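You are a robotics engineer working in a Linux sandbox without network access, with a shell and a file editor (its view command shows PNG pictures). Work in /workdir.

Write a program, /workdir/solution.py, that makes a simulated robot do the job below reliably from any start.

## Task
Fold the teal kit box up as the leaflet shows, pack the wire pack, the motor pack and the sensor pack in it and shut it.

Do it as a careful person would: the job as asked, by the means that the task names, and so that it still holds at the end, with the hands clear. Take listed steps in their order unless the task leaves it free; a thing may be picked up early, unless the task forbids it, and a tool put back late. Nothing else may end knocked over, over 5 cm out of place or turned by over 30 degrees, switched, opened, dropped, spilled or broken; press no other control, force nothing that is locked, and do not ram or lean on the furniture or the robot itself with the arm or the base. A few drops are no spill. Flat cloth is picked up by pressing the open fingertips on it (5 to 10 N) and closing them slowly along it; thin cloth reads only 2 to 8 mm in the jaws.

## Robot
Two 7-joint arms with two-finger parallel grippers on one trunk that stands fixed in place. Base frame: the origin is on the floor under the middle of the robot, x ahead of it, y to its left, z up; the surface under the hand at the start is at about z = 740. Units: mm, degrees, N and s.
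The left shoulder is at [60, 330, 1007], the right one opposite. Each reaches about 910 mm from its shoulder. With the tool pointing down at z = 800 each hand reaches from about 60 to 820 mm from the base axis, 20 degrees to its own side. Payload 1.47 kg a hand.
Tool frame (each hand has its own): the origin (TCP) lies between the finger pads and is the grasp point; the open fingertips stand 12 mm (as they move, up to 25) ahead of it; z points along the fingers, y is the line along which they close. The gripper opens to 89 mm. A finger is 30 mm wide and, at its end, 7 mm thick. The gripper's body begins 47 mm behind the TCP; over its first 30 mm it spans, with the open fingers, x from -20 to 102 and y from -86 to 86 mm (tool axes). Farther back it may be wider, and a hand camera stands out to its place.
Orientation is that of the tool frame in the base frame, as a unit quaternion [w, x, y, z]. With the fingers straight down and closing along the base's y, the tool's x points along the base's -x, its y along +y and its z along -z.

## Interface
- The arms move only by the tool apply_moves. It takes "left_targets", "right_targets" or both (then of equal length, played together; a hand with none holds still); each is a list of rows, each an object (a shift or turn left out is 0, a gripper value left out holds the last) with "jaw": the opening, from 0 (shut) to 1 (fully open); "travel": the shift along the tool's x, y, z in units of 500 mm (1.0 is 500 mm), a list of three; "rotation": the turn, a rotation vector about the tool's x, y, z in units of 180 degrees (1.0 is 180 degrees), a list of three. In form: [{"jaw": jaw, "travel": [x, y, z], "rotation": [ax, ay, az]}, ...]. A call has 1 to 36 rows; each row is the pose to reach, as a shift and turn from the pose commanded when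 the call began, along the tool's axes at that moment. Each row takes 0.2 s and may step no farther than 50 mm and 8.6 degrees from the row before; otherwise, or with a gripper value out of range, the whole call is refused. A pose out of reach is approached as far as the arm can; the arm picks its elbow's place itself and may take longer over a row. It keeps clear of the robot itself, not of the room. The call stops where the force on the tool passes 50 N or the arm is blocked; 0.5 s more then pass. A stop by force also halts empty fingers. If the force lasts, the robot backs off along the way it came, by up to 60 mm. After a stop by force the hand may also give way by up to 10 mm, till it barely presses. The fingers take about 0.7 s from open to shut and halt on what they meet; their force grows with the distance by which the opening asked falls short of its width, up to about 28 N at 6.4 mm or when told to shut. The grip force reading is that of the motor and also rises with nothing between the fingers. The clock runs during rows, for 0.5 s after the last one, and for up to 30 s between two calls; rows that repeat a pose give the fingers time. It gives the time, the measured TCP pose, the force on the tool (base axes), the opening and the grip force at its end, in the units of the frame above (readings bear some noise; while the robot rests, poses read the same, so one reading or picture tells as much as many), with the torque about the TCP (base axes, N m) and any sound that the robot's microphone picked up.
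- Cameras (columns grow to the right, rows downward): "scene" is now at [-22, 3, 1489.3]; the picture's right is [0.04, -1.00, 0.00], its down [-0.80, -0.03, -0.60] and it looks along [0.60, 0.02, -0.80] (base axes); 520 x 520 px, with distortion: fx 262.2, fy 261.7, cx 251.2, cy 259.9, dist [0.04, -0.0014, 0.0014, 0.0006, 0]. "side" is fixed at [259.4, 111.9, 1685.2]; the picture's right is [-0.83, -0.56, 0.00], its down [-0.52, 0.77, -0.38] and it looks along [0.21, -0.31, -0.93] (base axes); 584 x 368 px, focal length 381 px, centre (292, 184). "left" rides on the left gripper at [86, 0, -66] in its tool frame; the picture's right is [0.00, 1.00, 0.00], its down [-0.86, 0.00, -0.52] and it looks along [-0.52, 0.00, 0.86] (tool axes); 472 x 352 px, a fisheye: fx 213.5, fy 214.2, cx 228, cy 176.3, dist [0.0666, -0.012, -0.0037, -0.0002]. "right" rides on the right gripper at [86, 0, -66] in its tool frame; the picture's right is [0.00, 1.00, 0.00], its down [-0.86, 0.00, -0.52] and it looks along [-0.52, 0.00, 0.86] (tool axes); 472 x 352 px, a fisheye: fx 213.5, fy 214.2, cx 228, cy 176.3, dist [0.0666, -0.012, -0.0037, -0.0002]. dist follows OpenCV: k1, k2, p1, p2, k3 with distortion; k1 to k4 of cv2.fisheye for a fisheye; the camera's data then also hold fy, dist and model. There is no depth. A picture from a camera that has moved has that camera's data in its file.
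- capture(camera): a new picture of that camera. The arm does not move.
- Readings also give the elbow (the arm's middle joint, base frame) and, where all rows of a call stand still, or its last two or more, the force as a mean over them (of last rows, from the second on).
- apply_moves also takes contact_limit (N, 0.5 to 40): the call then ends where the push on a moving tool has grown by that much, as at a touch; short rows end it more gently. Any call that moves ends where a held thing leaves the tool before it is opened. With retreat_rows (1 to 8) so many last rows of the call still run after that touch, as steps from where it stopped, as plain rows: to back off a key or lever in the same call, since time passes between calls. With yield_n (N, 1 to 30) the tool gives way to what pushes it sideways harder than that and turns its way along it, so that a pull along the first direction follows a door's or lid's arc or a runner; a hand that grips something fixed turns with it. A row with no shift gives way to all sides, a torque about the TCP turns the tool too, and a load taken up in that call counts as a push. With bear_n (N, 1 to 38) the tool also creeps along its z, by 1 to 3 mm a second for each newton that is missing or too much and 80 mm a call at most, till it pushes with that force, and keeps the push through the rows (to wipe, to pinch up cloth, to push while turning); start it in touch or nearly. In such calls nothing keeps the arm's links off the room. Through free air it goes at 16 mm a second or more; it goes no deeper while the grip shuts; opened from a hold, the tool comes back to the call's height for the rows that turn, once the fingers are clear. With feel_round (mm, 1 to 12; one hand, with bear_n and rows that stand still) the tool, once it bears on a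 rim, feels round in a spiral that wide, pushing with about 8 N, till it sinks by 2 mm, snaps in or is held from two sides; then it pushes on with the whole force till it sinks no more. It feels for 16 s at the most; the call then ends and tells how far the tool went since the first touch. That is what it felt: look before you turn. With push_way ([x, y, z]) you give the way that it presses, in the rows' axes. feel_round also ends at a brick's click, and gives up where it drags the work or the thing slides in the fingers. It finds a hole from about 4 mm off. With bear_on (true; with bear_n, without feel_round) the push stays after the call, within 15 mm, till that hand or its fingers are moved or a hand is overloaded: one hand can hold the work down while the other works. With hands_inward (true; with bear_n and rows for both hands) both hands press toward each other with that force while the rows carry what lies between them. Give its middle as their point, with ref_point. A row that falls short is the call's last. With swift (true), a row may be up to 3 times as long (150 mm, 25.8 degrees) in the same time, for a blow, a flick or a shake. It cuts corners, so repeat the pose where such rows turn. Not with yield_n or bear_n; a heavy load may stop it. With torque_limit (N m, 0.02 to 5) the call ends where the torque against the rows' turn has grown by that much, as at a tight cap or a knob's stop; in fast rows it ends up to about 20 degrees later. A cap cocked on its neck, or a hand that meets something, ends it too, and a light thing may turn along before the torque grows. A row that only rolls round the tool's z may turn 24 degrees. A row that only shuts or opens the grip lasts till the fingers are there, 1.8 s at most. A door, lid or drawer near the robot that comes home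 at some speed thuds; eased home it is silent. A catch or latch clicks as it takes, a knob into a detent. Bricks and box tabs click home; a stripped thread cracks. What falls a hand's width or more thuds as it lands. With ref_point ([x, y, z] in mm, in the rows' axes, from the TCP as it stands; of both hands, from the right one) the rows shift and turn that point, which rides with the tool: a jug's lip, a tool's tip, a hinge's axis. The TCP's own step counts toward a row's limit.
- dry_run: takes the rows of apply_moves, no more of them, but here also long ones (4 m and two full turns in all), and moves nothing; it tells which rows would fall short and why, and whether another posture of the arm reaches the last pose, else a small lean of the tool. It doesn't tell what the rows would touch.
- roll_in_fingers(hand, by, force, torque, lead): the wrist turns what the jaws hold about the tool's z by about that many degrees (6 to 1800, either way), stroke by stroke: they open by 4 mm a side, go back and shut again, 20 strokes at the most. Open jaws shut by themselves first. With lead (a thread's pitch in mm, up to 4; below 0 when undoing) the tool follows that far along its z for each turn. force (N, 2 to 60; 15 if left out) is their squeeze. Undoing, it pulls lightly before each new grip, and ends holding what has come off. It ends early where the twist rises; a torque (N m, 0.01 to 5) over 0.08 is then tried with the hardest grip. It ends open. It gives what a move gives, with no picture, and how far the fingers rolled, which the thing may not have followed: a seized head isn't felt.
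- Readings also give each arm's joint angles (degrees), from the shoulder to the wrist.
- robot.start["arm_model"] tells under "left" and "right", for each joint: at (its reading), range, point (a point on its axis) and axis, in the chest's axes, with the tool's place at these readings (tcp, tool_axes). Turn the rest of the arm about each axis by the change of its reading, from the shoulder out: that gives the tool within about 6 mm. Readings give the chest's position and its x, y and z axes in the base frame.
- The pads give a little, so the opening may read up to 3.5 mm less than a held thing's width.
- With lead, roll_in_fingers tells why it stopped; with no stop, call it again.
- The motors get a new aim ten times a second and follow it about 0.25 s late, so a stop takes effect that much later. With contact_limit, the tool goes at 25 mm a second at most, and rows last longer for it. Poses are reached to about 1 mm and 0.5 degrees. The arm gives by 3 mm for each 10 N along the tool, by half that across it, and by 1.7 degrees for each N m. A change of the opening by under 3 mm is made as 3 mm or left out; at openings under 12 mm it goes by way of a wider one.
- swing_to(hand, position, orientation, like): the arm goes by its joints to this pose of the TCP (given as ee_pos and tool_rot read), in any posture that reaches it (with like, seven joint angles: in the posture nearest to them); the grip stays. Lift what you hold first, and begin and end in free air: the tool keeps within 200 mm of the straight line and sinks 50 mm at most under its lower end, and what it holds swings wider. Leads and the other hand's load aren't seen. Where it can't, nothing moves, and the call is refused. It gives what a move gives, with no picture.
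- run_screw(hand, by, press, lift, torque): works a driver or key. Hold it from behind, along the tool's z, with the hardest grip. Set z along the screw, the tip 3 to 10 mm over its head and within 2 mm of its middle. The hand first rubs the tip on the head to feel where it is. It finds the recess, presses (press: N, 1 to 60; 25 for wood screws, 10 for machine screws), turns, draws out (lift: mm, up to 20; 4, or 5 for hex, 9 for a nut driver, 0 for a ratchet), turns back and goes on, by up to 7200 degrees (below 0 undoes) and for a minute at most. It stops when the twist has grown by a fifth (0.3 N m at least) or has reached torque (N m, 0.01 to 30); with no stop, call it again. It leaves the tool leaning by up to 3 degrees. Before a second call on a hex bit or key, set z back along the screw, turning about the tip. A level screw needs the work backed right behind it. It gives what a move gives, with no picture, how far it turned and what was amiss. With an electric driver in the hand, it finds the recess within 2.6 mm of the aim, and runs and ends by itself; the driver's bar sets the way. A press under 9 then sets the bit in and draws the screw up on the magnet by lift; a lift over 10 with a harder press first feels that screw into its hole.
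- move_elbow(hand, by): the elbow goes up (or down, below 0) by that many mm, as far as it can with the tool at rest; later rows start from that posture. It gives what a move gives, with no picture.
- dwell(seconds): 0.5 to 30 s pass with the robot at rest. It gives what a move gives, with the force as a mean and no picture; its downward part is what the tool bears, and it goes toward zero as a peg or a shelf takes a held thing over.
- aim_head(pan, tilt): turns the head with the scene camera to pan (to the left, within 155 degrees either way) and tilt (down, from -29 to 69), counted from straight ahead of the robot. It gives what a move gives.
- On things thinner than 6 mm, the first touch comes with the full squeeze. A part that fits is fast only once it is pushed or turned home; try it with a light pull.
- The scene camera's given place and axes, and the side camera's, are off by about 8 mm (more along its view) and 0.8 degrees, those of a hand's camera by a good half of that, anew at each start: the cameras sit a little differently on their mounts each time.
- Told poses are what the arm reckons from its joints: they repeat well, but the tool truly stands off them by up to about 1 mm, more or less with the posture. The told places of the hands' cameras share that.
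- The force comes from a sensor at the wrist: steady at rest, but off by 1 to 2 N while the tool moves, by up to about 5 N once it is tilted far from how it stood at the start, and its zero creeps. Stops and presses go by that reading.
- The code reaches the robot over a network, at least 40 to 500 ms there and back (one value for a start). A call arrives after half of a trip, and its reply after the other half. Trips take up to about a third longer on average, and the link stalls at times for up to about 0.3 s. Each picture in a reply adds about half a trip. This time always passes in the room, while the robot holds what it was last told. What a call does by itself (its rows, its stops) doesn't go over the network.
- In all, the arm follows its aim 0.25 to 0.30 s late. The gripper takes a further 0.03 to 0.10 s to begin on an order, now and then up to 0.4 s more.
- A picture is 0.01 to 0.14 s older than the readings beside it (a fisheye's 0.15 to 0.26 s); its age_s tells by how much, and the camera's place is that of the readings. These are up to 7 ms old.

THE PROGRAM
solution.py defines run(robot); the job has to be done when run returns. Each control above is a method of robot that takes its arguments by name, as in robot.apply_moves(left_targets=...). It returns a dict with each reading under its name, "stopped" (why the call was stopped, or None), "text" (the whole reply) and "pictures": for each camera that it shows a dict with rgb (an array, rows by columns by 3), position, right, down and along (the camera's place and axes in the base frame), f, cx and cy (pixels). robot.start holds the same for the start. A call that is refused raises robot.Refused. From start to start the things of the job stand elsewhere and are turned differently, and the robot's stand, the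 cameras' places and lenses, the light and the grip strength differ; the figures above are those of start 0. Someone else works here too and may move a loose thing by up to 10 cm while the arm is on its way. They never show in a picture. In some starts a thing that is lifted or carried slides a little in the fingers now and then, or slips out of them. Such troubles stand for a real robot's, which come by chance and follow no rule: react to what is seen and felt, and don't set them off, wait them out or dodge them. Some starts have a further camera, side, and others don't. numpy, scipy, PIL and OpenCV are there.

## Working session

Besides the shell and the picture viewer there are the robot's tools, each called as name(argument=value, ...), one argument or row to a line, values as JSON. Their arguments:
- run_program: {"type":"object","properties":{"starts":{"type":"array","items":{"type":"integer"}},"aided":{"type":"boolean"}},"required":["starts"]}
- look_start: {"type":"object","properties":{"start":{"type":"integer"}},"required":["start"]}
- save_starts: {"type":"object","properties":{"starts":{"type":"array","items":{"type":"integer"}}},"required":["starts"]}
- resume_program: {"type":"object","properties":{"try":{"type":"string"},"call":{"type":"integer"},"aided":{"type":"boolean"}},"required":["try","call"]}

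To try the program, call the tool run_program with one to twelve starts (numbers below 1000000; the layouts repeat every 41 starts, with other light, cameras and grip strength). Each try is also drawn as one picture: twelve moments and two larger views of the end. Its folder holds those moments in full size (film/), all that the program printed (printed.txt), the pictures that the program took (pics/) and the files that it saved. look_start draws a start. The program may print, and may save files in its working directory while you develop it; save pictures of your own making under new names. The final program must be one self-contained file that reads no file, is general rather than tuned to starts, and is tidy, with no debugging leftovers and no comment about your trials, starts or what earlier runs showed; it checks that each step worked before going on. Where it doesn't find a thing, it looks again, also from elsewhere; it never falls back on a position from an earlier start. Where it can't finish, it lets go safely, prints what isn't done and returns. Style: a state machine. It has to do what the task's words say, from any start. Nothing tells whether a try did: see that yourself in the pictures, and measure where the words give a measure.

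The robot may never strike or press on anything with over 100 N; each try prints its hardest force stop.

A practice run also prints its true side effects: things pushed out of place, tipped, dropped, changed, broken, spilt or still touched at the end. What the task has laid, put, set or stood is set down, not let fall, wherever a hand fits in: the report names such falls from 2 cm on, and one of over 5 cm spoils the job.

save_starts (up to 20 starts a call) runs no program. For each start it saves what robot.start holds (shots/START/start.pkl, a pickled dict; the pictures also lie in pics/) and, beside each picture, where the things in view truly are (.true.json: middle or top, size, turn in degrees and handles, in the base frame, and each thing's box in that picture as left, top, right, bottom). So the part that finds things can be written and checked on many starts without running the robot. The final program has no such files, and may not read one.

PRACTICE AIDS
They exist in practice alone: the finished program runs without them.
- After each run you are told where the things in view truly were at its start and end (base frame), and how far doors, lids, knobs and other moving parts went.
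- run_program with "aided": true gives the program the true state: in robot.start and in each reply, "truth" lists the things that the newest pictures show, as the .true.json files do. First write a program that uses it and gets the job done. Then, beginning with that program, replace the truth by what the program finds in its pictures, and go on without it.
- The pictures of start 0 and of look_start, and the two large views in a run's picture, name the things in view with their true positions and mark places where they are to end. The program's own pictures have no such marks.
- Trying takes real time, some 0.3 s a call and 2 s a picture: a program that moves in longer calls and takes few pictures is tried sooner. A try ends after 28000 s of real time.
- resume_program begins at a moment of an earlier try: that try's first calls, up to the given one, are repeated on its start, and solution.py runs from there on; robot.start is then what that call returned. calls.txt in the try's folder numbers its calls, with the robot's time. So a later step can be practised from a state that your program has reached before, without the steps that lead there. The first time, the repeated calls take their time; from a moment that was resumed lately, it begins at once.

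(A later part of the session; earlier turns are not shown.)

```bash
cd /workdir && cat src/e_arms.py src/d_room.py
```

```text
# ---------------------------------------------------------------- the arms

class Setback(Exception):
    """A step did not go as it should."""


def need(condition, trouble):
    if not condition:
        raise Setback(trouble)


class Arms:
    """Moves along absolute poses, and keeps track of what the robot was last told."""

    def __init__(self, robot):
        self.robot, self.reply, self.heard = robot, robot.start, ""
        self.told = {hand: self.pose(hand) for hand in HANDS}
        chest, axes = np.array(robot.start["chest position"]), np.array(robot.start["chest axes"])
        self.shoulders = {hand: chest + robot.start["arm_model"][hand]["point"][0] @ axes for hand in HANDS}

    def pose(self, hand):
        w, x, y, z = self.reply[hand + "_tool_rot"]
        return Pose(self.reply[hand + "_ee_pos"], Rotation.from_quat([x, y, z, w]).as_matrix(),
                    self.reply[hand + "_opening"])

    def force(self, hand):
        return np.array(self.reply[hand + "_wrist_force"], float)

    def holding(self, hand):
        return self.pose(hand).opening > self.told[hand].opening + 1.5

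    def bulk(self, hand):
        """Balls that roughly fill the hand and its forearm."""
        q, half = self.pose(hand), self.pose(hand).opening / 2
        balls = (((0, 0, 5), 15 + half), ((0, 0, -25), 22 + half), ((0, 0, -90), 70), ((85, 0, -75), 40),
                 ((0, 0, -170), 55))
        forearm = np.linspace(q.p - q.R[:, 2] * 246, self.reply[hand + "_elbow"], 6)
        return [(q.p + q.R @ centre, radius) for centre, radius in balls] + [(centre, 55) for centre in forearm]

    def give(self, hand, push):
        """How far to aim past a contact for the springy arm to push on it with that force."""
        out = unit((self.told[hand].p - self.shoulders[hand]) * [1, 1, 0])
        return push * [0.56, 0.56, 0.44] + 0.18 * (out * push[2] + UP * (out @ push))

    def strain(self, hand, wrist, camera):
        """By how much an upright hand there, with its camera on that heading, is out of easy reach."""
        x, y = np.moveaxis(wrist[..., :2] - self.shoulders[hand][:2], -1, 0)
        distance, twist = np.hypot(x, y), np.abs(camera - np.degrees(np.arctan2(y, x)))
        return np.maximum(0, np.maximum(280 - distance, 1.5 * (distance - 670))) + 4 * np.maximum(0, twist - 162)

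    def into_reach(self, hand, point):
        """The level shift that brings a point well within the hand's reach."""
        out = (point - self.shoulders[hand]) * [1, 1, 0]
        return unit(out) * (np.clip(norm(out), 330, 630) - norm(out))

    def effort(self, way, origins, yaw):
        """The strain of a way to do a task, with the box at these origins and that heading."""
        places = [(hand, origins + turn(UP, yaw) @ vec(x, y, 0), wrap(2 * yaw) / 2 + camera)
                  for hand, x, y, camera in way]
        return (sum(self.strain(*place) ** 2 for place in places)
                + sum(self.crowding(hand, wrist, places[0][1]) ** 2 for hand, wrist, _ in places if hand != way[0][0]))

    def crowding(self, hand, wrist, intruder):
        """By how much the other hand, which rises as it works, comes too close under this arm."""
        arm, off = ((p - self.shoulders[hand])[..., :2] for p in (wrist, intruder))
        share = np.clip((arm * off).sum(-1) / (arm * arm).sum(-1), 0, 1)
        return 2 * np.maximum(0, 105 - np.linalg.norm(off - arm * share[..., None], axis=-1))

    def resync(self, hand):
        self.told[hand] = self.pose(hand).opened(self.told[hand].opening)

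    def take(self, reply):
        self.reply = reply
        self.heard += " ".join(re.findall(r"heard: (.*)", reply["text"]))

    def rows(self, hand, poses):
        start = self.told[hand]
        return [{"travel": (start.R.T @ (q.p - start.p) / 500).tolist(),
                 "rotation": (start.swivel(q) / np.pi).tolist(),
                 "jaw": float(np.clip(q.opening / OPEN, 0, 1))} for q in poses]

    def path(self, hand, poses, step):
        poses = [self.told[hand], *poses]
        return [q for a, b in zip(poses, poses[1:]) for q in a.towards(b, step)]

    def play(self, tracks, carrying=False, **options):
        """Runs the hands' tracks together; tells whether a touch that was asked for ended them."""
        while n := max(len(track) for track in tracks.values()):
            tracks = {hand: track + track[-1:] * (n - len(track)) for hand, track in tracks.items()}
            count, before = min(n, 24), dict(self.told)
            rows = {hand + "_targets": self.rows(hand, track[:count]) for hand, track in tracks.items()}
            self.take(self.robot.apply_moves(**rows, **options))
            stop = self.reply["stopped"]
            if not stop:
                self.told.update({hand: track[count - 1] for hand, track in tracks.items()})
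                tracks = {hand: track[count:] for hand, track in tracks.items()}
                continue
            row = re.search(r"row (\d+)", stop)
            done = min(int(row[1]), count) - 1 if row else count - 1
            for hand in HANDS:
                self.told[hand] = self.pose(hand).opened((tracks[hand][done] if hand in tracks else before[hand]).opening)
            if "as much as was asked" in stop:
                return True
            need("held thing" in stop and not carrying, stop)
            tracks = {hand: self.path(hand, tracks[hand][done:] if hand in tracks else [before[hand]], 45)
                      for hand in HANDS}
        return False

    def move(self, hand, *poses, step=35.0, rest=0, **options):
        track = self.path(hand, poses, step)
        return self.play({hand: track + track[-1:] * rest}, **options)

    def bumps(self, hand, *poses, step=25.0, **options):
        """Moves with care and tells whether something stopped the hand; one touch alone may be a mere jolt."""
        return all(self.move(hand, *way, step=step, contact_limit=4, **options) for way in (poses, poses[-1:]))

    def travel(self, goals, **options):
        """Takes the hands through free air in step, turning each the way its wrist allows, and sees them arrive."""
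        for _ in range(3):
            legs = {}
            for hand, goal in goals.items():
                start, halfway = self.told[hand], self.told[hand].between(goal, 0.5)
                first, last = (wrap(heading(q.R[:, 0]) + 35 * HANDS[hand]) for q in (start, goal))
                if abs(last - first) > 150:
                    halfway.R = turn(UP, (last - first) / 2) @ start.R
                legs[hand] = (start, halfway), (halfway, goal)
            n = max(len(a.towards(b, 42)) for pair in legs.values() for a, b in pair)
            self.play({hand: [q for a, b in pair for q in a.towards(b, 42, n)] + [goals[hand]]
                       for hand, pair in legs.items()}, **options)
            for hand in goals:
                self.resync(hand)
            if all(self.told[hand].near(goal, 4, 2) for hand, goal in goals.items()):
                return
        raise Setback("a hand can't get to its place")

    def swing(self, hand, pose):
        """Goes by the joints to a pose, into the plain posture with the elbow over the arm's plane."""
        first = -HANDS[hand] * heading(pose.p - self.shoulders[hand])
        last = wrap(first + HANDS[hand] * heading(pose.R[:, 0]))
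        x, y, z, w = Rotation.from_matrix(pose.R).as_quat()
        self.take(self.robot.swing_to(hand=hand, position=pose.p.tolist(), orientation=[w, x, y, z],
                                      like=[first, -15, 0, 130, 0, 65, last]))
        self.resync(hand)

    def raise_elbows(self):
        for hand in HANDS:
            self.take(self.robot.move_elbow(hand=hand, by=100))

    def wait(self, seconds):
        self.take(self.robot.dwell(seconds=seconds))

    def press(self, hand, spot, force, sink=5.0):
        """Comes down on the spot and stays there, pushing straight down with that force."""
        need(not self.bumps(hand, spot.shifted(UP * 7)), "something is in the way")
        self.move(hand, spot.shifted(UP * 4), rest=1)
        idle = self.force(hand)
        self.resync(hand)
        beyond = self.give(hand, DOWN * force * 0.75)
        for _ in range(5):
            self.move(hand, spot.shifted(unit(beyond) * min(norm(beyond), 36)), step=4, rest=1)
            felt = self.force(hand) - idle
            if felt[2] > 0.87 * force and norm(felt[:2]) < 4:
                break
            beyond += self.give(hand, 0.9 * (felt - UP * force))
        need(felt[2] > 0.7 * force and -5 < spot.p[2] - self.pose(hand).p[2] < sink, "the hand found no hold")

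    def lift_off(self, hand, height):
        here = self.pose(hand).opened(self.told[hand].opening)
        self.play({hand: self.path(hand, [here.shifted(UP * 3)], 6)
                   + here.shifted(UP * 3).towards(here.shifted(UP * height), 30)})


class Crease:
    """Poses for folding a panel about its crease: r runs outwards from the crease, z up from the table."""

    def __init__(self, frame, at, out, camera, length):
        self.frame, self.at, self.out, self.camera, self.length = frame, vec(*at), out, camera, length

    def pad(self, r, z, opening, tilt):
        """The end of the outer finger's pad at r, z, with the hand leaning outwards."""
        across = self.out * cosd(tilt) - UP * sind(tilt)
        return self.frame.pose(self.at + self.out * r + UP * z - across * opening / 2,
                               leaning(self.out, tilt), self.camera, opening)

    def tip(self, r, z, tilt):
        """The leading corner of the shut fingers at r, z."""
        return self.pad(r + 7 * cosd(tilt), z - 7 * sind(tilt), 0, tilt)

    @staticmethod
    def face(angle, rho):
        """The point on the panel's outer face that is rho from the crease."""
        return (rho * cosd(angle) + CARD / 2 * sind(angle), CARD / 2 + rho * sind(angle) - CARD / 2 * cosd(angle))

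    def behind(self, angle, tilt, depth):
        """The shut fingers against the panel's outer face, reaching that far past its edge."""
        if angle >= 90 - tilt:
            return self.tip(*self.face(angle, self.length - depth), tilt)
        r, z = self.face(angle, self.length)
        depth = min(depth, z - 6)
        return self.tip(r - depth * sind(tilt), z - depth * cosd(tilt), tilt)

    def pry(self, arms, hand, top, push=12, opening=45, tilt=6, wait=0):
        """Lifts the panel off the table by the friction of a pad on its edge; tells whether the pad kept it."""
        out = self.frame.way(self.out)

        def beside(gap, z):
            return self.pad(self.length + gap, z, opening, tilt)

        def at(angle):
            along, normal = out * cosd(angle) + UP * sind(angle), UP * cosd(angle) - out * sind(angle)
            r, h = self.face(angle, self.length - further)
            load = normal * np.interp(angle, [0, 12], [1, 3.3]) - along * push
            return self.pad(r - z * sind(angle), h + z * cosd(angle), opening, tilt).shifted(arms.give(hand, load))

        z, further = 7 * sind(tilt) - 0.5, 0.0
        arms.move(hand, *[beside(6 + rise * sind(tilt), z + rise) for rise in (70, 12, 4)], rest=1)
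        idle = arms.force(hand)
        arms.resync(hand)
        for _ in range(6):
            arms.move(hand, beside(6, z), step=4, rest=1)
            borne = (arms.force(hand) - idle)[2]
            if 0.6 < borne < 3.5:
                z += max(0, borne - 1) / 2.4
                break
            z += (borne - 2) / 3 if borne > 0.6 else -0.8
        else:
            z = 7 * sind(tilt)
        arms.move(hand, beside(-1.5, z), step=3)
        for _ in range(6):
            arms.move(hand, at(0), step=3, rest=1)
            pushed = (arms.force(hand) - idle) @ out
            if pushed > push - 2:
                break
            further += min(3, (push - pushed) * 0.56)
        need(pushed > push / 2, "the finger missed the edge")
        for angles in np.array_split(np.linspace(0, top, 19)[1:], 6):
            further += np.clip(0.4 * (push - 1 - pushed), -1, 1.5)
            arms.move(hand, *map(at, angles))
            pushed = (arms.force(hand) - idle) @ (out * cosd(angles[-1]) + UP * sind(angles[-1]))
        if wait:
            arms.wait(wait)
        arms.move(hand, *map(at, np.linspace(top, top / 2, 4)[1:]))
        arms.move(hand, beside(14, self.face(top / 2, self.length)[1] + 4), step=12)
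        return pushed > 3

    def overbend(self, arms, hand, start, end, wait, tilts=(12, 20), depth=7):
        """Pushes the raised panel over and holds it there, so that it springs back only part of the way."""
        def at(angle):
            return self.behind(angle, np.interp(angle, [26, 110], tilts), np.interp(angle, [100, 135], [12, depth]))

        out = self.frame.way(self.out)
        arms.move(hand, *[at(start).shifted(out * 14 + UP * 28)] * 5, at(start).shifted(out * 12),
                  at(start).shifted(out * 8), rest=2)
        arms.resync(hand)
        arms.move(hand, *map(at, np.linspace(start, end, 12)), step=12, rest=4)
        aim = at(end)
        for _ in range(4):
            miss = at(end).p - arms.pose(hand).p
            if miss @ (UP * cosd(end) - out * sind(end)) < 1.5:
                break
            aim = aim.shifted(miss * 0.8)
            arms.move(hand, aim, step=4, rest=4)
        arms.wait(wait)
        back = 0.57 * end - 18
        arms.move(hand, *map(at, np.linspace(end, back, 7)[1:]), at(back).shifted(UP * 60), step=20)


class Lid:
    """Poses for shutting the lid, given the angles of the back wall's and the lid's creases."""

    def __init__(self, frame):
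        self.frame, self.back = frame, Crease(frame, (0, -71.5, 0), -EY, EX, 53)
        self.on_wall = frame.pose((0, 68.5 - 15 * cosd(58), 54 + 15 * sind(58)), leaning(EY, 58), -EY, 0)

    def on_pack(self, x):
        return self.frame.pose((x, 8, CARD + PACKS["sensor pack"][2] + 7 * sind(30)), leaning(EY, 30), EX, 0)

    @classmethod
    def rise(cls, box):
        """How steeply the lid's end stands over the back wall's crease."""
        _, y, z = cls.point(box.angles["back wall"], box.angles["lid"], 133, 0)
        return heading((-71.5 - y, z))

    @staticmethod
    def point(back, lid, rho, inward):
        """The point that is rho along the lid and that far off its inner side."""
        a = back + lid
        return vec(0, -71.5 - 51.5 * cosd(back) - rho * cosd(a) + inward * sind(a),
                   CARD / 2 + 51.5 * sind(back) + rho * sind(a) + inward * cosd(a))

    def wing(self, back, lid, opening, short=0):
        """The fingers astride the near wing, or that far short of it."""
        fingers = leaning(EY, back + lid - 38)
        tip = self.point(back, lid, 68, 16) - EX * 82 - fingers * short
        return self.frame.pose(tip, fingers, EY, CARD).opened(opening)

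    def push(self, back, lid, tilt, rho=105):
        """The shut fingers against the lid's outer face."""
        off = CARD / 2 + 7 * abs(sind(back + lid + tilt))
        return self.frame.pose(self.point(back, lid, rho, -off), leaning(-EY, tilt), EX, 0)

    def clamp(self, lid, gap=0.5):
        """One finger on the lid and one behind the back wall."""
        p, q = self.point(90, lid, 60, -CARD / 2), vec(0, -73 - gap, 29)
        return self.frame.pose((p + q) / 2, leaning(-EY, heading((p - q)[1:])), EX, norm(p - q))

    def tuck(self, lid, flap, rho, tilt, gap=0):
        """The shut fingers against the flap's outer face; their push makes the back wall give a little."""
        off = CARD / 2 + gap
        p = self.point(86, lid + 4, 133 + rho * cosd(flap) + off * sind(flap), rho * sind(flap) - off * cosd(flap))
        return self.frame.pose(p + (EY * cosd(tilt) - UP * sind(tilt)) * 7, leaning(EY, tilt), EX, 0)
# ---------------------------------------------------------------- the table

class Table:
    """The table's near left corner as a frame (x away from the robot, y to the left), and what stands on it."""

    DEPTH = 545

    def __init__(self, view, box):
        self.frame = self.find_corner(view, box)
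        self.chart = Chart(self.frame, (-260, 560), (-1000, 260), 4.0)
        self.leaflet = self.find_leaflet(view, box)

    @staticmethod
    def shades(view, box, chart):
        """The plane's log brightness and hue, and where they can be judged: off the box and the packs."""
        rgb, seen = view.flatten(view.rgb, chart)
        kit = sum(view.flatten(mask, chart)[0] for mask in view.colours.values()) > 0.3
        logs = np.log(cv2.GaussianBlur(rgb, (0, 0), 1.0) + 8)
        return logs.mean(2), logs[..., 0] - logs[..., 2], seen & (chart.clearance(kit) > 12)

    def find_corner(self, view, box):
        chart = Chart(Frame(*box.frame.o, 0), (-720, 721), (-720, 721), 4.0)
        light, hue, valid = self.shades(view, box, chart)
        ring = valid & chart.paint(box.outlines(), 45) & (light > np.percentile(light[valid], 40))
        like = (np.abs(hue - np.median(hue[ring])) < 0.13) & (np.abs(light - np.median(light[ring])) < 0.45)
        layers, middle = np.dstack([light, hue, valid, like]).astype(np.float32), len(light) // 2

        def steps(yaw):
            turned = cv2.warpAffine(layers, cv2.getRotationMatrix2D((middle, middle), -yaw, 1), light.shape)
            return [self.step_map(np.swapaxes(turned, 0, axis)[::way]) for axis, way in ((0, 1), (1, -1))]

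        def near_edge(yaw):
            merit = steps(yaw)[0][middle - 85:middle, middle - 100:middle + 100].sum(1)
            return merit.max(), yaw, middle - 85 + merit.argmax()

        rough = max(near_edge(yaw) for yaw in range(-60, 61, 2))[1]
        _, yaw, row = max(near_edge(rough + d) for d in np.arange(-1.5, 1.6, 0.5))
        merit = steps(yaw)[1][:middle - 25, row + 5:row + 80].mean(1)
        strong = np.flatnonzero(merit > 0.7 * merit.max())
        column = strong[strong > strong[-1] - 4].mean()
        return Frame(*Frame(*box.frame.o, yaw).world(vec(row - middle, middle - column, 0) * chart.step), yaw)

    @staticmethod
    def step_map(layers):
        """How clearly the table begins at each cell, going down the rows."""
        before, after = np.roll(layers, 2, 0), np.roll(layers, -2, 0)
        step = np.abs(after[..., 0] - before[..., 0]) + 1.5 * np.abs(after[..., 1] - before[..., 1])
        top = np.roll(layers[..., 3], -5, 0) * np.roll(layers[..., 3], -8, 0)
        return np.minimum(step / 0.15, 0.9 + step / 5) * np.minimum(before[..., 2], after[..., 2]) * top

    def find_leaflet(self, view, box):
        """The foot line of the leaflet's stand, which faces the near edge: its depth and its two ends."""
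        light, _, _ = self.shades(view, box, self.chart)
        x, y, _ = np.moveaxis(self.chart.places, -1, 0)
        packs = sum(view.flatten(view.colours[name], self.chart)[0] for name in PACKS) > 0.3
        free = ~self.chart.paint(box.outlines(), 20) & (self.chart.clearance(packs) > 20)
        free &= view.pixels(self.chart.points)[1] & (x > 200) & (y < -30) & (y > -900)
        rough = (np.hypot(*np.gradient(light)) > 0.02) & free
        rough = cv2.morphologyEx(rough.astype(np.uint8), cv2.MORPH_CLOSE, np.ones((15, 15), np.uint8))
        rough = cv2.morphologyEx(rough, cv2.MORPH_OPEN, np.ones((8, 40), np.uint8))
        count, labels, stats, _ = cv2.connectedComponentsWithStats(rough)
        need(count > 1, "the leaflet doesn't show")
        stand = labels == 1 + stats[1:, cv2.CC_STAT_AREA].argmax()
        depth = x[stand].min()
        foot = stand & (x < depth + 60)
        return depth, y[foot].min(), y[foot].max()

    def clear_of(self, outlines):
        """How far each place on the table is from these outlines."""
        return self.chart.clearance(self.chart.paint(outlines))

    def footing(self, points):
        """How far each point lies inside the near and left edges; the top's front face looks like more table."""
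        x, y, _ = np.moveaxis(self.frame.local(points), -1, 0)
        return np.minimum(x - 15, -y)

    def headroom(self, points):
        """How far each point keeps from the wall behind the table and from the leaflet, which leans back."""
        x, y, z = np.moveaxis(self.frame.local(points), -1, 0)
        depth, right, left = self.leaflet
        return np.minimum(self.DEPTH - x, np.max([depth + 8 + 0.6 * z - x, y - left + 15, right + 15 - y], 0))


class Station:
    """What a stage of the work asks of the box's place, in the box's frame.

    'carried' must lie on the table and 'room' be free. Each task lists the ways to do it, and each way
    the wrists' places: hand, x, y and the camera's heading. A station that isn't 'turned' keeps the box's heading."""

    def __init__(self, carried, room, tasks, turned=True):
        self.carried, self.room = (np.array([(x, y, 0.0) for x, y in points]) for points in (carried, room))
        self.tasks, self.turned = tasks, turned

    def cost(self, table, arms, origins, yaw):
        M, slant = turn(UP, yaw), abs(wrap(yaw - table.frame.yaw))
        off = np.maximum(0, -table.footing(origins[..., None, :] + self.carried @ M.T)).max(-1)
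        foul = np.maximum(0, -table.headroom(origins[..., None, :] + self.room @ M.T)).max(-1)
        strains = [np.min([arms.effort(way, origins, yaw) for way in task], 0) for task in self.tasks]
        return np.sqrt((3 * off) ** 2 + (4 * foul) ** 2 + sum(strains)) + 5 * self.turned * max(0, slant - 33)

    def best(self, table, arms, now):
        """The place for the box, which is the present one if that will do."""
        origins = Chart(table.frame, (60, 330), (-700, -60), 5.0).points.reshape(-1, 3)
        detour = (0.02 if self.turned else 0.3) * np.linalg.norm(origins - now.o, axis=1)
        choices = []
        for yaw in table.frame.yaw + np.arange(-30, 31, 3) if self.turned else [now.yaw]:
            costs = np.mean([self.cost(table, arms, origins + d, yaw) for d in (EX * 8, EX * -8, EY * 8, EY * -8)], 0)
            i = np.argmin(costs + detour)
            choices.append((costs[i] + detour[i] + 0.3 * abs(yaw - table.frame.yaw), costs[i], Frame(*origins[i], yaw)))
        _, cost, frame = min(choices, key=lambda choice: choice[0])
        return now if self.cost(table, arms, now.o, now.yaw) < cost + (12 if self.turned else 30) else frame


def either_hand(name):
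    """The two ways to fold a side or wing. The cameras point to the hands' own sides, but a leaning hand's ahead."""
    (x, y, _), (hold, lean) = FOLDS[name][0], HOLDS[name]
    return [[(a, 2 * x, y, 90 * HANDS[a]), (b, hold, y + 270 * sind(lean) * HANDS[b], 0 if lean else 90 * HANDS[b])]
            for a, b in permutations(HANDS)]


FIRST_SIDE = {f"{side} side": Station(carried=[(150 * sx, -12), (150 * sx, 12), (-70 * sx, 0)],
                                      room=[(160 * sx, -20), (160 * sx, 20), (130 * sx, 0)],
                                      tasks=[either_hand(f"{side} side")], turned=False)
              for side, sx in SIDES.items()}
WALLS = Station(carried=[(-145, -20), (-145, 20), (150, 0), (-20, 195), (20, 195), (-20, -235)],
                room=[(-165, -135), (-165, 135), (-25, 215), (25, 215), (165, 135), (165, 0), (165, -135),
                      (130, -240), (70, -305), (-70, -305), (-130, -240)],
                tasks=[either_hand("near side"), either_hand("far side"),
                       [[("right", -87, -110, -90), ("right", 87, -110, 90), ("left", 45, 128, 0)]],
                       [[("left", -87, 110, 90), ("left", 87, 110, -90), ("right", 0, -190, 0)]]])
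WINGS = Station(carried=[(-138, -225), (-138, -185), (-86, 75), (86, 75)],
                room=[(-90, 75), (90, 75), (155, -180), (155, -230), (70, -330), (-70, -330), (-155, -205)],
                tasks=[either_hand("near wing"), either_hand("far wing"),
                       [[("right", 0, -340, 0), ("left", 0, -80, 0)]]])
LID = Station(carried=[(-90, -200), (-86, 75), (86, 75)],
              room=[(-90, 75), (120, 75), (120, -305), (-90, -305)],
              tasks=[[[("right", -82, -370, 90), ("right", -82, 76, 90), ("right", 0, -505, 0)]],
                     [[("left", 0, 285, -90), ("left", 0, 324, 0)]]])
```

```bash
cd /workdir && ./L2 049 73 | cut -c1-600 | head -30; cat T; cat L2 | head -40; ls runs/049_start73 | head
```

```text
== 049_start73:  survey#0 librate#6 z739.3 err(0.7 -0.2 0.0)  d_sides#33 [FS=88 FBE=-15 FFE=-16] pick:sL pick:wL pick:mL pick:mL pick:mL pick:mL pick:mL pick:mL pick:mL pick:mL
  SETBACK #208 the box can't be brought to its place
 recover#208 d_sides#217 pick:mL pick:mL pick:mL pick:mL pick:mL pick:mL pick:mL pick:mL pick:mL pick:mL
  SETBACK #357 the box can't be brought to its place
 recover#357 d_sides#366 pick:mL pick:mL(282 118) err(2.6 -0.2 -0.1) o56.4
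  SETBACK #386 stopped in row 4 (left hand): the held thing left the tool; the commanded pose is now the measu
 recover#386 d_sides#396 slide (407 -83 -6) pick:mR [NS=89 NBE=-17 NFE=-18] rn_ears#459 [NS=85 FS=83] [NS=86 FS=84] l_front#509 [WT=84] e_sides#537 [NS=90 FS=89] k_front#555 <click, click> [FW=87] pack#605 pick:wL pick:mR pick:sR d_wings#649 slide (402 12 0) [NWG=91] [FWG=91] ld_flap#728 [FLAP=65] ise_lid#760
  glance #762 err(0.6 -2.6 0.5) ag0.59
 slide (427 -3 0) [BW=31 LID=2] hut_lid#789
  glance #792 err(3.3 0.8 0.1) ag0.74
 check#825
  look #829 (428 -1 -0) err(1.7 -1.3 -0.3) ag0.82 LID=90/94.1 FLAP=90/85.7
END 1591s cpu 74s FW=89.4 WT=90.6 IW=88.6 BW=87.6 LID=94.1 FLAP=85.7 NS=89.7 NWG=89.2 NBE=89.4 NFE=89.6 FS=89.7 FWG=88.5 FBE=89.4 FFE=89.6
#!/bin/bash
# T run_start from to [regex of angles to keep]
awk -v a=$2 -v b=$3 '{n=substr($1,2)+0; if(n>=a&&n<=b) print}' /workdir/runs/$1/trace.txt | python3 -c "
import sys,re
for l in sys.stdin:
    h,t=l.rstrip().split('|'); w=h.split(); keep=re.findall(r'\b((?:${4:-XX})=\S+)',t); b=re.search(r'(T\d+ )?b\([^)]*\)',t)
    print((w[0]+' '+' '.join(w[2:])+' '+(b[0] if b and '$5' else '')+' '+' '.join(keep)).replace('-0 ','0 ').replace('-0)','0)'))"
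#!/usr/bin/env python3
"""terse log: only what's amiss"""
import sys,glob,re,os
n=sys.argv[1] if len(sys.argv)>1 else sorted(os.listdir('/workdir/runs'))[-1][:3]
for d in sorted(glob.glob('/workdir/runs/%s_*'%n)):
    if len(sys.argv)>2 and d.split('start')[-1] not in sys.argv[2:]: continue
    o='== '+d.split('/')[-1]+': '; last=''
    for l in open(d+'/log.txt'):
        l=l.rstrip()
        if re.match(r'[a-z_]+ #',l): o+=' '+l.split()[0][-7:]+l.split()[1]; continue
        e=re.search(r'err\(([^)]*)\)',l); e=[abs(float(x)) for x in e[1].split()] if e else [0,0,0]
        big=max(e[:2])>2.5 or e[2]>1.3
        ag=re.search(r'ag([\d.]+)',l); ag=float(ag[1]) if ag else 1
        if l.startswith('  look'):
            P=re.findall(r'([A-Z]+)=(-?\d+)/(\S+)',l)
            bad=['%s=%s/%s'%p for p in P if p[2]!='None' and abs(float(p[1])-float(p[2]))>(9 if p[0].endswith('E') else 4)]
            if big or ag<0.62 or bad: o+='\n  '+l[2:l.index('ag')+7]+' '.join(bad)+'\n'
            elif P: o+=' ['+' '.join('%s=%s'%(p[0],p[1]) for p in P if not p[0].endswith('E') or abs(int(p[1]))>12 and abs(int(p[1])-82)>7)+']'
        elif l.startswith('  glance'):
            if big or ag<0.5: o+='\n'+l+'\n'
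        elif l.startswith('  pick'): o+=' pick:'+l.split()[2][0]+l.split()[4][0].upper()+(l[l.index('('):] if big else '')
        elif l.startswith('  slide'): o+=' slide'+l.split('->')[1].split('err')[0].rstrip()
        elif l.startswith('  cal'): o+=' '+l[6:l.index('table')]
        elif 'heard' in l: o+=' <'+l.split('heard: ')[-1][:40]+'>'
        elif l.startswith('   !'):
            m=re.sub(r'out of reach, approached as far as the arm can: row \d+ \(|the commanded pose.*|\(the readings.*?\)|\.0| hand|the ','',l[5:])
            if re.sub(r'[\d]+','',m)!=last: o+='\n  !'+m[:110]+'\n'
            last=re.sub(r'[\d]+','',m)
        else: o+='\n'+l[:(400 if l.startswith('END') else 110)]+'\n'
    print(re.sub(r'\n+','\n',o).rstrip())
calls.txt
film
film.png
log.txt
pics
printed.txt
solution.py
states.txt
trace.txt
v0006.pkl
```

View /workdir/runs/049_start73/film.png

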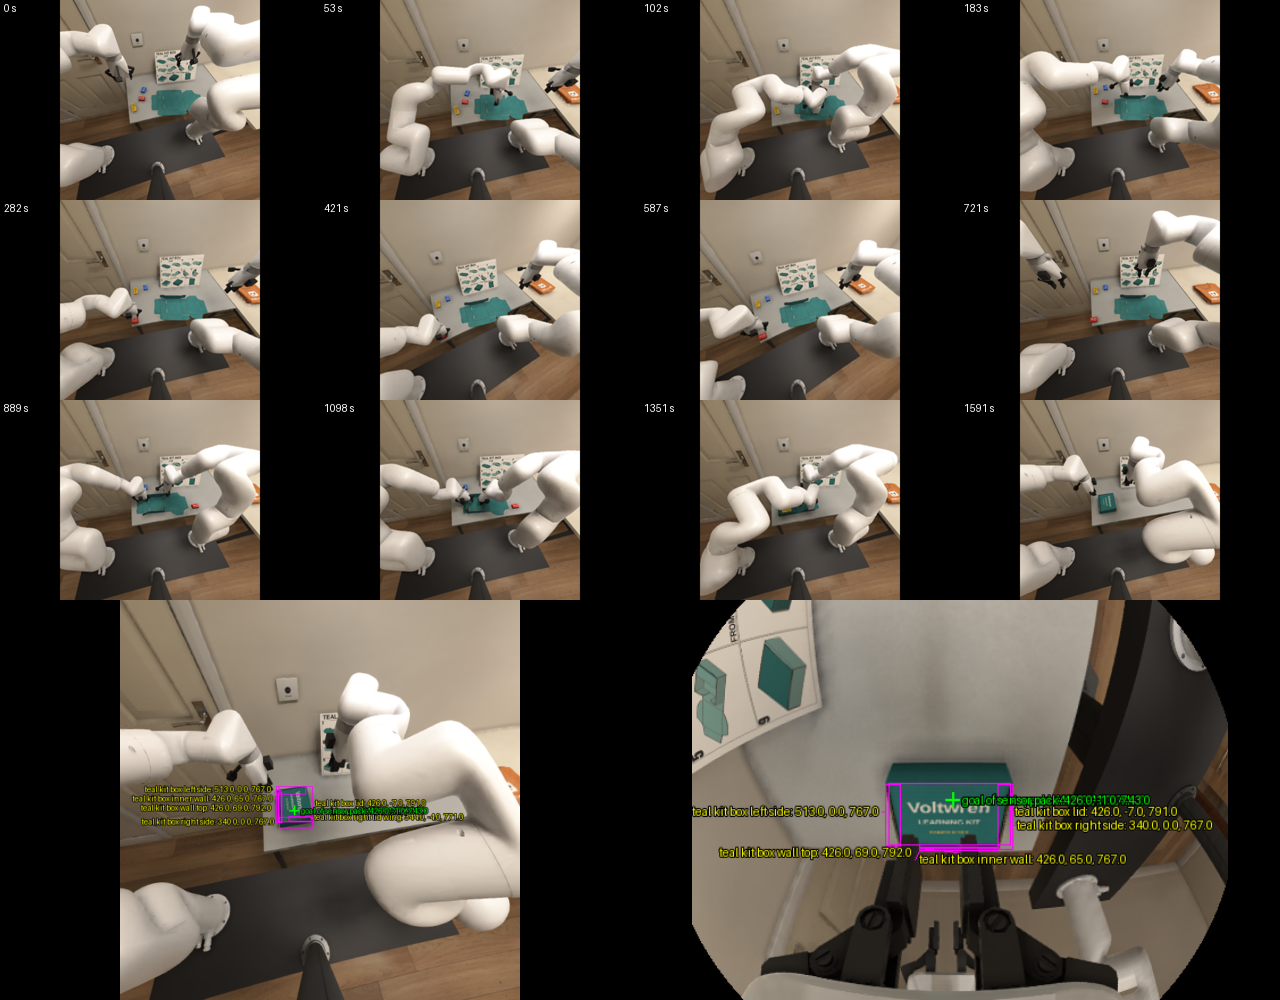

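```bash
cd /workdir && sed -n 1,75p runs/049_start73/log.txt | cut -c1-200; cat src/z_debug.py
```

```text
survey #0 0s
calibrate #6 12s
  cal z739.3 err(0.7 -0.2 0.0) table (237 147 0) (324 -768 -292) 3
fold_sides #33 60s
  glance #44 err(0.2 -0.0 0.0) ag0.82
  look #68 (363 -244 -11) err(0.6 -1.1 -0.1) ag0.95 FS=88/88.0 FBE=-15/-15.2 FFE=-16/-15.3
  pick #73 sensor pack left (556 -19) err(2.2 -0.1 0.8) o41.6
  look #82 (363 -243 -11) err(0.4 -0.8 -0.1) ag0.95 
  pick #87 wire pack left (381 101) err(1.8 -1.0 0.3) o35.6
  look #96 (363 -243 -11) err(0.5 -1.1 -0.1) ag0.95 
  pick #101 motor pack left (455 15) err(1.9 -1.5 0.3) o56.0
  look #110 (363 -243 -11) err(0.1 -0.9 -0.0) ag0.95 
  pick #115 motor pack left (280 118) err(0.6 -0.2 -0.7) o56.4
  look #124 (363 -244 -11) err(0.6 -1.2 -0.1) ag0.96 
  pick #129 motor pack left (281 117) err(1.3 -0.6 -0.2) o56.4
  look #138 (363 -243 -11) err(0.4 -1.0 -0.1) ag0.94 
  pick #143 motor pack left (281 118) err(1.4 -0.5 -0.7) o56.4
  look #152 (364 -243 -11) err(0.8 -0.9 -0.1) ag0.95 
  pick #157 motor pack left (281 118) err(1.2 -0.3 0.4) o56.0
  look #166 (363 -244 -11) err(0.6 -1.2 -0.1) ag0.96 
  pick #171 motor pack left (281 118) err(1.7 0.2 -0.5) o56.0
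  look #180 (363 -243 -11) err(0.2 -1.1 -0.0) ag0.95 
  pick #185 motor pack left (279 118) err(0.9 -0.2 -0.6) o56.0
  look #194 (363 -244 -11) err(0.6 -1.5 -0.1) ag0.95 
  pick #199 motor pack left (280 118) err(1.2 -0.4 -1.0) o56.4
  look #208 (363 -243 -11) err(0.4 -1.1 -0.1) ag0.95 
  SETBACK #208 the box can't be brought to its place
recover #208 388s
  look #217 (364 -244 -11) err(1.2 -1.1 -0.1) ag0.95 
fold_sides #217 403s
  pick #222 motor pack left (281 118) err(1.1 -0.2 -0.4) o56.0
  look #231 (363 -244 -11) err(0.7 -1.1 -0.2) ag0.96 
  pick #236 motor pack left (281 118) err(1.9 -1.1 -0.8) o56.0
  look #245 (363 -244 -11) err(0.3 -1.2 -0.1) ag0.95 
  pick #250 motor pack left (280 118) err(1.3 -0.1 -0.5) o56.0
  look #259 (363 -244 -11) err(0.4 -1.3 -0.2) ag0.95 
  pick #264 motor pack left (281 117) err(0.7 -1.6 -1.3) o56.8
  look #273 (363 -244 -11) err(0.4 -1.2 -0.1) ag0.95 
  pick #278 motor pack left (281 118) err(1.6 -0.8 -1.0) o56.4
  look #287 (363 -244 -11) err(0.6 -1.2 -0.1) ag0.96 
  pick #292 motor pack left (280 118) err(0.6 -0.6 -1.1) o56.8
  look #301 (363 -244 -11) err(0.6 -1.7 -0.1) ag0.95 
  pick #306 motor pack left (280 118) err(2.4 -0.9 -0.5) o56.0
  look #315 (363 -244 -11) err(0.4 -1.3 0.0) ag0.95 
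  pick #320 motor pack left (279 118) err(1.2 -0.3 -0.1) o56.0
  look #329 (364 -244 -11) err(0.8 -1.5 -0.2) ag0.95 
  pick #334 motor pack left (279 118) err(-0.5 -0.1 -0.4) o56.4
  look #343 (363 -243 -11) err(0.2 -1.0 -0.0) ag0.95 
  pick #348 motor pack left (282 119) err(2.1 -0.1 -1.1) o56.4
  look #357 (363 -244 -11) err(0.7 -1.1 -0.2) ag0.95 
  SETBACK #357 the box can't be brought to its place
recover #357 658s
  look #366 (363 -244 -11) err(0.5 -1.1 -0.1) ag0.95 
fold_sides #366 672s
  pick #371 motor pack left (280 119) err(1.6 0.2 -1.1) o56.4
  look #380 (363 -243 -11) err(0.5 -1.1 -0.1) ag0.96 
  pick #385 motor pack left (282 118) err(2.6 -0.2 -0.1) o56.4
  SETBACK #386 stopped in row 4 (left hand): the held thing left the tool; the commanded pose is now the measured one
recover #386 712s
  look #396 (363 -244 -11) err(0.5 -1.2 -0.1) ag0.95 
fold_sides #396 726s
  glance #399 err(-1.6 0.9 -0.4) ag0.66
  slide (363 -244 -11) -> (407 -83 -6) err(-0.3 -2.2 -0.2)
  look #408 (408 -83 -6) err(1.2 -1.6 0.0) ag0.98 
  pick #413 motor pack right (292 129) err(1.8 0.3 -0.9) o56.0
  look #422 (408 -83 -6) err(1.4 -1.5 0.0) ag0.97 
  glance #432 err(-0.1 -0.7 -0.6) ag0.93
  look #459 (410 -83 -6) err(0.7 -1.5 -0.1) ag0.95 NS=89/88.3 NBE=-17/-18.1 NFE=-18/-18.2
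turn_ears #459 845s
  glance #468 err(0.6 -0.8 -0.2) ag0.89
  glance #475 err(0.9 1.4 -0.3) ag0.95
  look #485 (409 -83 -6) err(1.0 -1.2 -0.2) ag0.96 NS=85/84.5 NBE=77/80.1 FS=83/82.6 FBE=80/82.3
  glance #492 err(0.7 -0.6 -0.0) ag0.86
  glance #499 err(2.2 -0.6 -0.2) ag0.86
  look #509 (409 -83 -6) err(1.2 -1.4 -0.2) ag0.94 NS=86/85.2 NFE=80/81.2 FS=84/83.1 FFE=80/81.3


# ================================================================ debug only
import pickle, time, traceback
DBG = {'calls': 0, 'truth': {}, 'job': None, 'n': 0}
def log(*a):
    with open('log.txt', 'a') as f: print(*a, file=f)
def fv(v): return '(' + ' '.join('%.0f' % x for x in v) + ')'
def fv1(v): return '(' + ' '.join('%.1f' % x for x in v) + ')'
SH = {n: ''.join(w[0] for w in n.split()).upper() for n in PANELS}; SH.update({'flap': 'FLAP', 'lid': 'LID', 'far wing': 'FWG', 'near wing': 'NWG'})
def tname(n): return 'teal kit box ' + n.replace('near', 'right').replace('far', 'left').replace('wing', 'lid wing').replace('flap', 'lid flap')
def true_box():
    T = DBG['now']
    if 'teal kit box' not in T: return None
    b = T['teal kit box']; yaw = b['yaw'] - 180
    P = [(0, 0)]; Q = [b['centre'][:2]]
    for n, p in (('front wall', (0, 71.5)), ('back wall', (0, -71.5)), ('left side', (86.5, 0)), ('right side', (-86.5, 0))):
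        t = T.get('teal kit box ' + n)
        if t: P.append(p); Q.append(t['pivot'][:2])
    P = np.array(P, float); Q = np.array(Q, float)
    if len(P) >= 3:
        a = P - P.mean(0); c = Q - Q.mean(0); y2 = np.degrees(np.arctan2((a[:, 0] * c[:, 1] - a[:, 1] * c[:, 0]).sum(), (a * c).sum()))
        yaw = yaw + np.clip(wrap(y2 - yaw), -0.5, 0.5)
    o = Q.mean(0) - turn(UP, yaw)[:2, :2] @ P.mean(0)
    return Frame(o[0], o[1], 740, yaw)
def tang(n):
    t = DBG['truth'].get(tname(n)); return None if t is None else t['now']
def err(frame):
    B = true_box()
    return '' if B is None else 'err%s' % fv1([*B.local(frame.o)[:2], wrap(frame.yaw - B.yaw)])
class Spy:
    def __init__(self, robot):
        self.r, self.start, self.Refused = robot, robot.start, robot.Refused; self.eat(robot.start)
    def eat(self, d):
        if 'truth' in d:
            DBG['now'] = {t['name']: t for t in d['truth']}; DBG['truth'].update(DBG['now'])
        DBG.setdefault('now', {})
        if 'time' in d: DBG['t'] = d['time']
    def __getattr__(self, name):
        def call(**kw):
            try: d = getattr(self.r, name)(**kw)
            except self.Refused as e:
                log('   REFUSED', name, str(e)[:200]); raise
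            DBG['calls'] += 1; self.eat(d)
            for l in d['text'].split('\n'):
                if any(w in l for w in ('heard', 'reach', 'stopped', 'slid')) and 'held thing' not in l and 'as much as' not in l and name != 'move_elbow': log('   ! #%d' % DBG['calls'], l[:190])
            if name == 'apply_moves' and DBG.get('trace'):
                J = DBG['job']; s = ''
                B = true_box() or J.box.frame
                for h in HANDS:
                    if h + '_targets' in kw:
                        w, x, y, z = d[h + '_tool_rot']; q = Pose(d[h + '_ee_pos'], Rotation.from_quat([x, y, z, w]).as_matrix(), d[h + '_opening'])
                        s += ' %s%s F%s o%.0f' % (h[0].upper(), fv(B.local(q.tip)), fv(np.array(d[h + '_wrist_force']) @ B.M), q.opening)
                        a = unit(q.p - q.R[:, 2] * 246 - J.arms.shoulders[h]); e = np.array(d[h + '_elbow']) - J.arms.shoulders[h]; sd = unit(np.cross(UP, a)); s += ' e%.0f' % np.degrees(np.arctan2(e @ sd, e @ np.cross(a, sd)))
                tb = DBG['now'].get('teal kit box')
                tl = '' if not tb else (' T%d' % tb['tilt'] if tb['tilt'] else '') + ' b' + fv([*J.box.frame.local(B.o)[:2], wrap(B.yaw - J.box.frame.yaw)])
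                with open('trace.txt', 'a') as f: print('#%d %s%s |' % (DBG['calls'], DBG['state'], s) + tl, ' '.join('%s=%.0f' % (SH[n], DBG['now'][tname(n)]['now']) for n in PANELS if tname(n) in DBG['now'] and abs(DBG['now'][tname(n)]['now']) >= 1), file=f)
            return d
        return call
def wrapm(name, after):
    f = getattr(Job, name)
    def g(self, *a, **k):
        r = f(self, *a, **k); after(self, r, *a, **k); return r
    setattr(Job, name, g)
def a_view(J, v, name):
    DBG['unsure'] = list(J.unsure)
    DBG['n'] += 1; DBG['last'] = (DBG.get('last', []) + [v])[-2:]
    pickle.dump(dict(name=name, picture=v.picture, bulk=v.bulk, hand=v.hand and (v.hand.p, v.hand.R, v.hand.opening), fixes={k: x.copy() for k, x in J.fixes.items()}, truth=dict(DBG['truth']), now=DBG['now'],
                     box=(*J.box.frame.o, J.box.frame.yaw), angles=J.box.angles, state=DBG['state']), open('v%04d.pkl' % DBG['calls'], 'wb'))
def a_look(J, views, *a, **k):
    scanned, creases = DBG.pop('unsure', []), []
    log('  look #%d' % DBG['calls'], fv([*J.box.frame.o[:2], J.box.frame.yaw]), err(J.box.frame), 'ag%.2f' % agreement(DBG['last'], J.box),
        ' '.join('%s=%.0f/%s' % (SH[n], J.box.angles[n], tang(n)) for n in [*scanned, *creases]))
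def a_glance(J, r, hand, *a, **k): log('  glance #%d' % DBG['calls'], err(J.box.frame), 'ag%.2f' % agreement(DBG['last'][-1:], J.box))
def a_pick(J, r, name, *a):
    t = DBG['truth'].get(name); f = J.packs[name]
    log('  pick #%d' % DBG['calls'], name, r[0], fv(f.o[:2]), t and 'err' + fv1([*(f.o[:2] - t['centre'][:2]), (f.yaw - t['yaw'] + 90) % 180 - 90]), 'o%.1f' % J.arms.pose(r[0]).opening)
def a_slide(J, r, route): log('  slide', fv([*route[0].o[:2], route[0].yaw]), '->', fv([*route[-1].o[:2], route[-1].yaw]), err(route[-1]))
def a_cal(J, r): log('  cal z%.1f' % J.box.frame.o[2], err(J.box.frame), 'table', fv([*J.table.frame.o[:2], J.table.frame.yaw]), fv(J.table.leaflet), list(J.packs).__len__())
for n_, f_ in (('view', a_view), ('look', a_look), ('glance', a_glance), ('pick', a_pick), ('slide', a_slide), ('calibrate', a_cal)): wrapm(n_, f_)
def F4(f): return (*map(float, f.o), float(f.yaw))
def dump(J):
    return dict(fixes={k: v.tolist() for k, v in J.fixes.items()}, box=F4(J.box.frame), angles={k: float(v) for k, v in J.box.angles.items()},
                table=J.table and (F4(J.table.frame), tuple(map(float, J.table.leaflet))), packs={k: F4(f) for k, f in J.packs.items()},
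                told={h: (q.p.tolist(), q.R.tolist(), float(q.opening)) for h, q in J.arms.told.items()},
                rest={k: v for k, v in J.__dict__.items() if isinstance(v, (list, int, float, str, dict)) and k not in ('fixes', 'packs', 'packed', 'tries')}, tries=dict(J.tries), packed={k: v.tolist() for k, v in J.packed.items()})
def restore(J, s):
    J.fixes.update({k: np.array(v) for k, v in s['fixes'].items()}); J.box = Box(Frame(*s['box']), s['angles'])
    if s['table']:
        J.table = Table.__new__(Table); J.table.frame = Frame(*s['table'][0]); J.table.leaflet = s['table'][1]; J.table.chart = Chart(J.table.frame, (-260, 560), (-1000, 260), 4.0)
    J.packs = {k: Frame(*f) for k, f in s['packs'].items()}; J.__dict__.update(s['rest']); J.packed = {k: np.array(v) for k, v in s.get('packed', {}).items()}
    J.tries = Counter(s.get('tries', {})); J.bends = {k: v[-1] if isinstance(v, list) else v for k, v in J.bends.items()}; next(J.vantages)
    J.arms.told = {h: Pose(p, np.array(R), o) for h, (p, R, o) in s['told'].items()}
class Halt(Exception): pass
STATES_ = [n for n in 'survey calibrate fold_sides turn_ears roll_front square_sides lock_front pack fold_wings fold_flap raise_lid shut_lid check recover'.split() + EXTRA if hasattr(Job, n)]
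def wraps(name):
    f = getattr(Job, name)
    def g(self, *a):
        if RESUME and not DBG.get('resumed'):
            DBG['resumed'] = 1; restore(self, RESUME['job']); DBG['calls'] = RESUME['calls']; return RESUME['state']
        if name in STOP: raise Halt()
        DBG['job'] = self; DBG['state'] = name
        with open('states.txt', 'a') as o: print(repr(dict(calls=DBG['calls'], state=name, job=dump(self))).replace('np.float64', ''), file=o)
        c = DBG['calls']; t = DBG['t']
        if name != DBG.get('prev'): log('%s #%d %.0fs' % (name, c, t))
        DBG['prev'] = name
        try: return f(self, *a)
        except Setback as e:
            log('  SETBACK #%d' % DBG['calls'], str(e)[:150]); raise
    setattr(Job, name, g)
for n_ in STATES_: wraps(n_)
real_run = run
def run(robot):
    DBG['trace'] = True
    t0 = time.process_time()
    try: real_run(Spy(robot))
    except Halt: pass
    except Exception:
        log(traceback.format_exc()[-900:])
    log('END %.0fs cpu %.0fs' % (DBG['t'], time.process_time() - t0), ' '.join('%s=%s' % (SH[n], tang(n)) for n in PANELS if tang(n)).replace('.0', ''))
```

```bash
cd /workdir && ./T 049_start62 183 193 'NS|FS|NFE|FFE|NBE|FBE' b; ./T 049_start75 34 58 'NS|FS' b; sed -n 1,60p src/b_model.py
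```

```text
#183 L(-97 108 36) F(0 0 1) o60 e4 b(1 -1 0) NS=84 NBE=82 NFE=-13
#184 L(-88 110 36) F(-1 0 0) o8 e5 b(1 -1 0) NS=87 NBE=82 NFE=-1
#185 L(-64 31 36) F(-1 -3 1) o7 e25 b(1 -1 0) NS=86 NBE=82 NFE=146 FBE=81
#187 L(-46 76 100) F(0 0 1) o20 e7 b(0 0 0) NS=88 NBE=82 NFE=84 FBE=81
#188 L(96 110 100) F(0 0 1) o61 e29 b(0 0 0) NBE=82 FS=83 FBE=81 FFE=-22
#190 L(96 110 36) F(0 0 1) o61 e31 b(-1 -1 0) NBE=82 FS=83 FFE=-22
#191 L(87 111 36) F(0 0 1) o8 e30 b(-1 -1 0) NBE=82 FS=86 FFE=-1
#192 L(66 30 36) F(0 0 1) o3 e12 b(-2 -1 1) NBE=82 FS=89 FBE=81 FFE=151
#193 L(92 4 151) F(0 0 1) o6 e9 b(-26 10 10) NS=87 NBE=81 FS=73 FBE=80 FFE=80
#34 L(-62 -1 83) F(0 0 0) o0 e17 R(59 -170 129) F(0 0 0) o46 e0 b(0 0 0) 
#37 L(-63 0 9) F(0 0 0) o0 e13 b(0 0 0) 
#38 L(-63 0 6) F(0 0 0) o0 e13 b(0 0 0) 
#39 L(-63 0 3) F(-2 2 19) o0 e13 b(1 0 0) 
#40 L(-63 0 3) F(-3 3 31) o0 e13 b(1 0 0) 
#41 L(-63 0 3) F(-1 0 33) o0 e13 b(1 0 0) 
#42 R(119 0 102) F(0 1 0) o46 e-2 b(1 0 0) 
#44 R(120 0 6) F(-1 0 0) o46 e-3 b(1 -1 0) 
#45 R(121 1 2) F(-1 -1 2) o46 e-3 b(1 -1 0) 
#46 R(113 0 3) F(3 0 0) o46 e-3 b(1 -1 0) 
#47 R(113 0 3) F(7 0 0) o47 e-3 b(0 -1 0) 
#48 R(113 1 5) F(12 0 0) o47 e-3 b(0 -1 0) FS=3
#49 R(112 1 13) F(10 0 -1) o47 e-3 b(0 -1 0) FS=12
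#50 R(108 1 22) F(11 0 1) o47 e-3 b(0 -1 0) FS=24
#51 R(104 1 31) F(10 0 2) o46 e-3 b(0 -1 0) FS=35
#52 R(98 1 38) F(9 0 4) o46 e-2 b(0 -1 0) FS=46
#53 R(90 1 45) F(8 -1 6) o46 e-2 b(0 -1 0) FS=57
#54 R(82 1 49) F(7 -1 9) o46 e-2 b(0 -1 0) FS=68
#55 R(103 1 32) F(9 0 6) o46 e-3 b(0 -1 0) FS=37
#56 R(129 1 35) F(-1 0 0) o45 e-3 b(0 -1 0) FS=32
#57 R(151 2 21) F(-1 0 1) o0 e-3 b(0 -1 0) FS=32
#58 L(-64 1 149) F(0 0 0) o0 e9 b(0 -1 0) FS=32
# ---------------------------------------------------------------- the kit

# The box's frame: origin under the middle of its floor, y towards the front wall, x to the far side.
CARD = 3.0
PACKS = {"wire pack": (84.0, 36.0, 18.0), "motor pack": (56.0, 40.0, 22.0), "sensor pack": (62.0, 42.0, 18.0)}
SIDES = {"near": -1, "far": 1}
ENDS = {"back": -1, "front": 1}
GRIP_HEIGHT = 4.5
# The hand's turn against a pack: for packing it (0 grips it across, 90 by its ends), and for putting it aside.
PACKING_TURNS = {"wire pack": 0, "motor pack": 90, "sensor pack": 90}
ANY_TURN = (0, 90, -16, 16, -32, 32)
# The panels that are folded straight up: a point on the crease, the way to the free edge and how far that is.
FOLDS = {"near side": ((-86.5, 0, 0), -EX, 50.5), "far side": ((86.5, 0, 0), EX, 50.5),
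         "near wing": ((-82, -205, 0), -EX, 43), "far wing": ((82, -205, 0), EX, 43),
         "flap": ((0, -256, 0), -EY, 43)}
# Where the other hand holds the card while a panel is folded across: its x, and how far the hand leans aside.
HOLDS = {"near side": (62, 0), "far side": (-62, 0), "near wing": (58, 22), "far wing": (-58, 0)}
# The head's pan and tilt for an overview, and how far aside the hands wait meanwhile.
VANTAGES = ((-10, 56, 260), (-25, 52, 400), (10, 60, 330))
SHUT = {"back wall": 90, "lid": 90, "flap": 90}
LID_SHAPES = ({"back wall": 30, "lid": 3, "flap": 62}, {"back wall": 50, "lid": 30, "flap": 62}, SHUT)
COVER = (*SHUT, "near wing", "far wing")
# Tucking the flap in: the lid's and the flap's angle, how far from its crease the flap is pushed, the hand's lean.
TUCK = ((64, 60, 32, 40), (64, 75, 31, 38), (64, 90, 30, 35), (64, 102, 28, 30), (64, 112, 27, 25),
        (68, 111, 25, 25), (72, 109, 23, 25), (77, 105, 20, 25), (82, 96, 9, 25))
LOCKED = {"front wall": 90, "wall top": 84, "inner wall": 95, "near side": 89, "far side": 89,
          "near front ear": 90, "far front ear": 90}


class Panel:
    """A stiff piece of the flat blank, hinged to its parent; 'out' points from the crease to its free edge."""

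    def __init__(self, parent, crease, out, outline):
        self.parent, self.out, self.outline = parent, out, np.array(outline, float)
        self.crease = out * abs(crease) + UP * CARD / 2


def make_panels():
    def strip(y0, w0, y1, w1):
        return [(-w0, y0), (w0, y0), (w1, y1), (-w1, y1)]

    panels = {"floor": Panel(None, 0, EY, strip(-71.5, 86.5, 71.5, 86.5)),
              "front wall": Panel("floor", 71.5, EY, strip(71.5, 86, 122.5, 86)),
              "wall top": Panel("front wall", 122.5, EY, strip(122.5, 84, 129.5, 84)),
              "inner wall": Panel("wall top", 129.5, EY, strip(129.5, 83, 178.5, 80)),
              "back wall": Panel("floor", 71.5, -EY, strip(-71.5, 86, -123, 86)),
              "lid": Panel("back wall", 123, -EY, strip(-123, 82, -256, 82)),
              "flap": Panel("lid", 256, -EY, strip(-256, 77, -299, 67))}
    side = np.array([(86.5, -68), (137, -68), (137, 68), (86.5, 68)])
    ear = np.array([(89, 68), (135, 68), (135, 109), (125, 128), (89, 128)])
    wing = np.array([(82, -131), (92, -134), (102, -140), (112, -153), (125, -178), (125, -233), (82, -249)])
    tab = np.array([(30, 178.5), (62, 178.5), (62, 181), (30, 181)])
    for name, sx in SIDES.items():
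        panels[f"{name} side"] = Panel("floor", 86.5, EX * sx, side * [sx, 1])
        panels[f"{name} wing"] = Panel("lid", 82, EX * sx, wing * [sx, 1])
        panels[f"{name} tab"] = Panel("inner wall", 178.5, EY, tab * [sx, 1])
        for end, sy in ENDS.items():
            panels[f"{name} {end} ear"] = Panel(f"{name} side", 68, EY * sy, ear * [sx, sy])
    return panels
```

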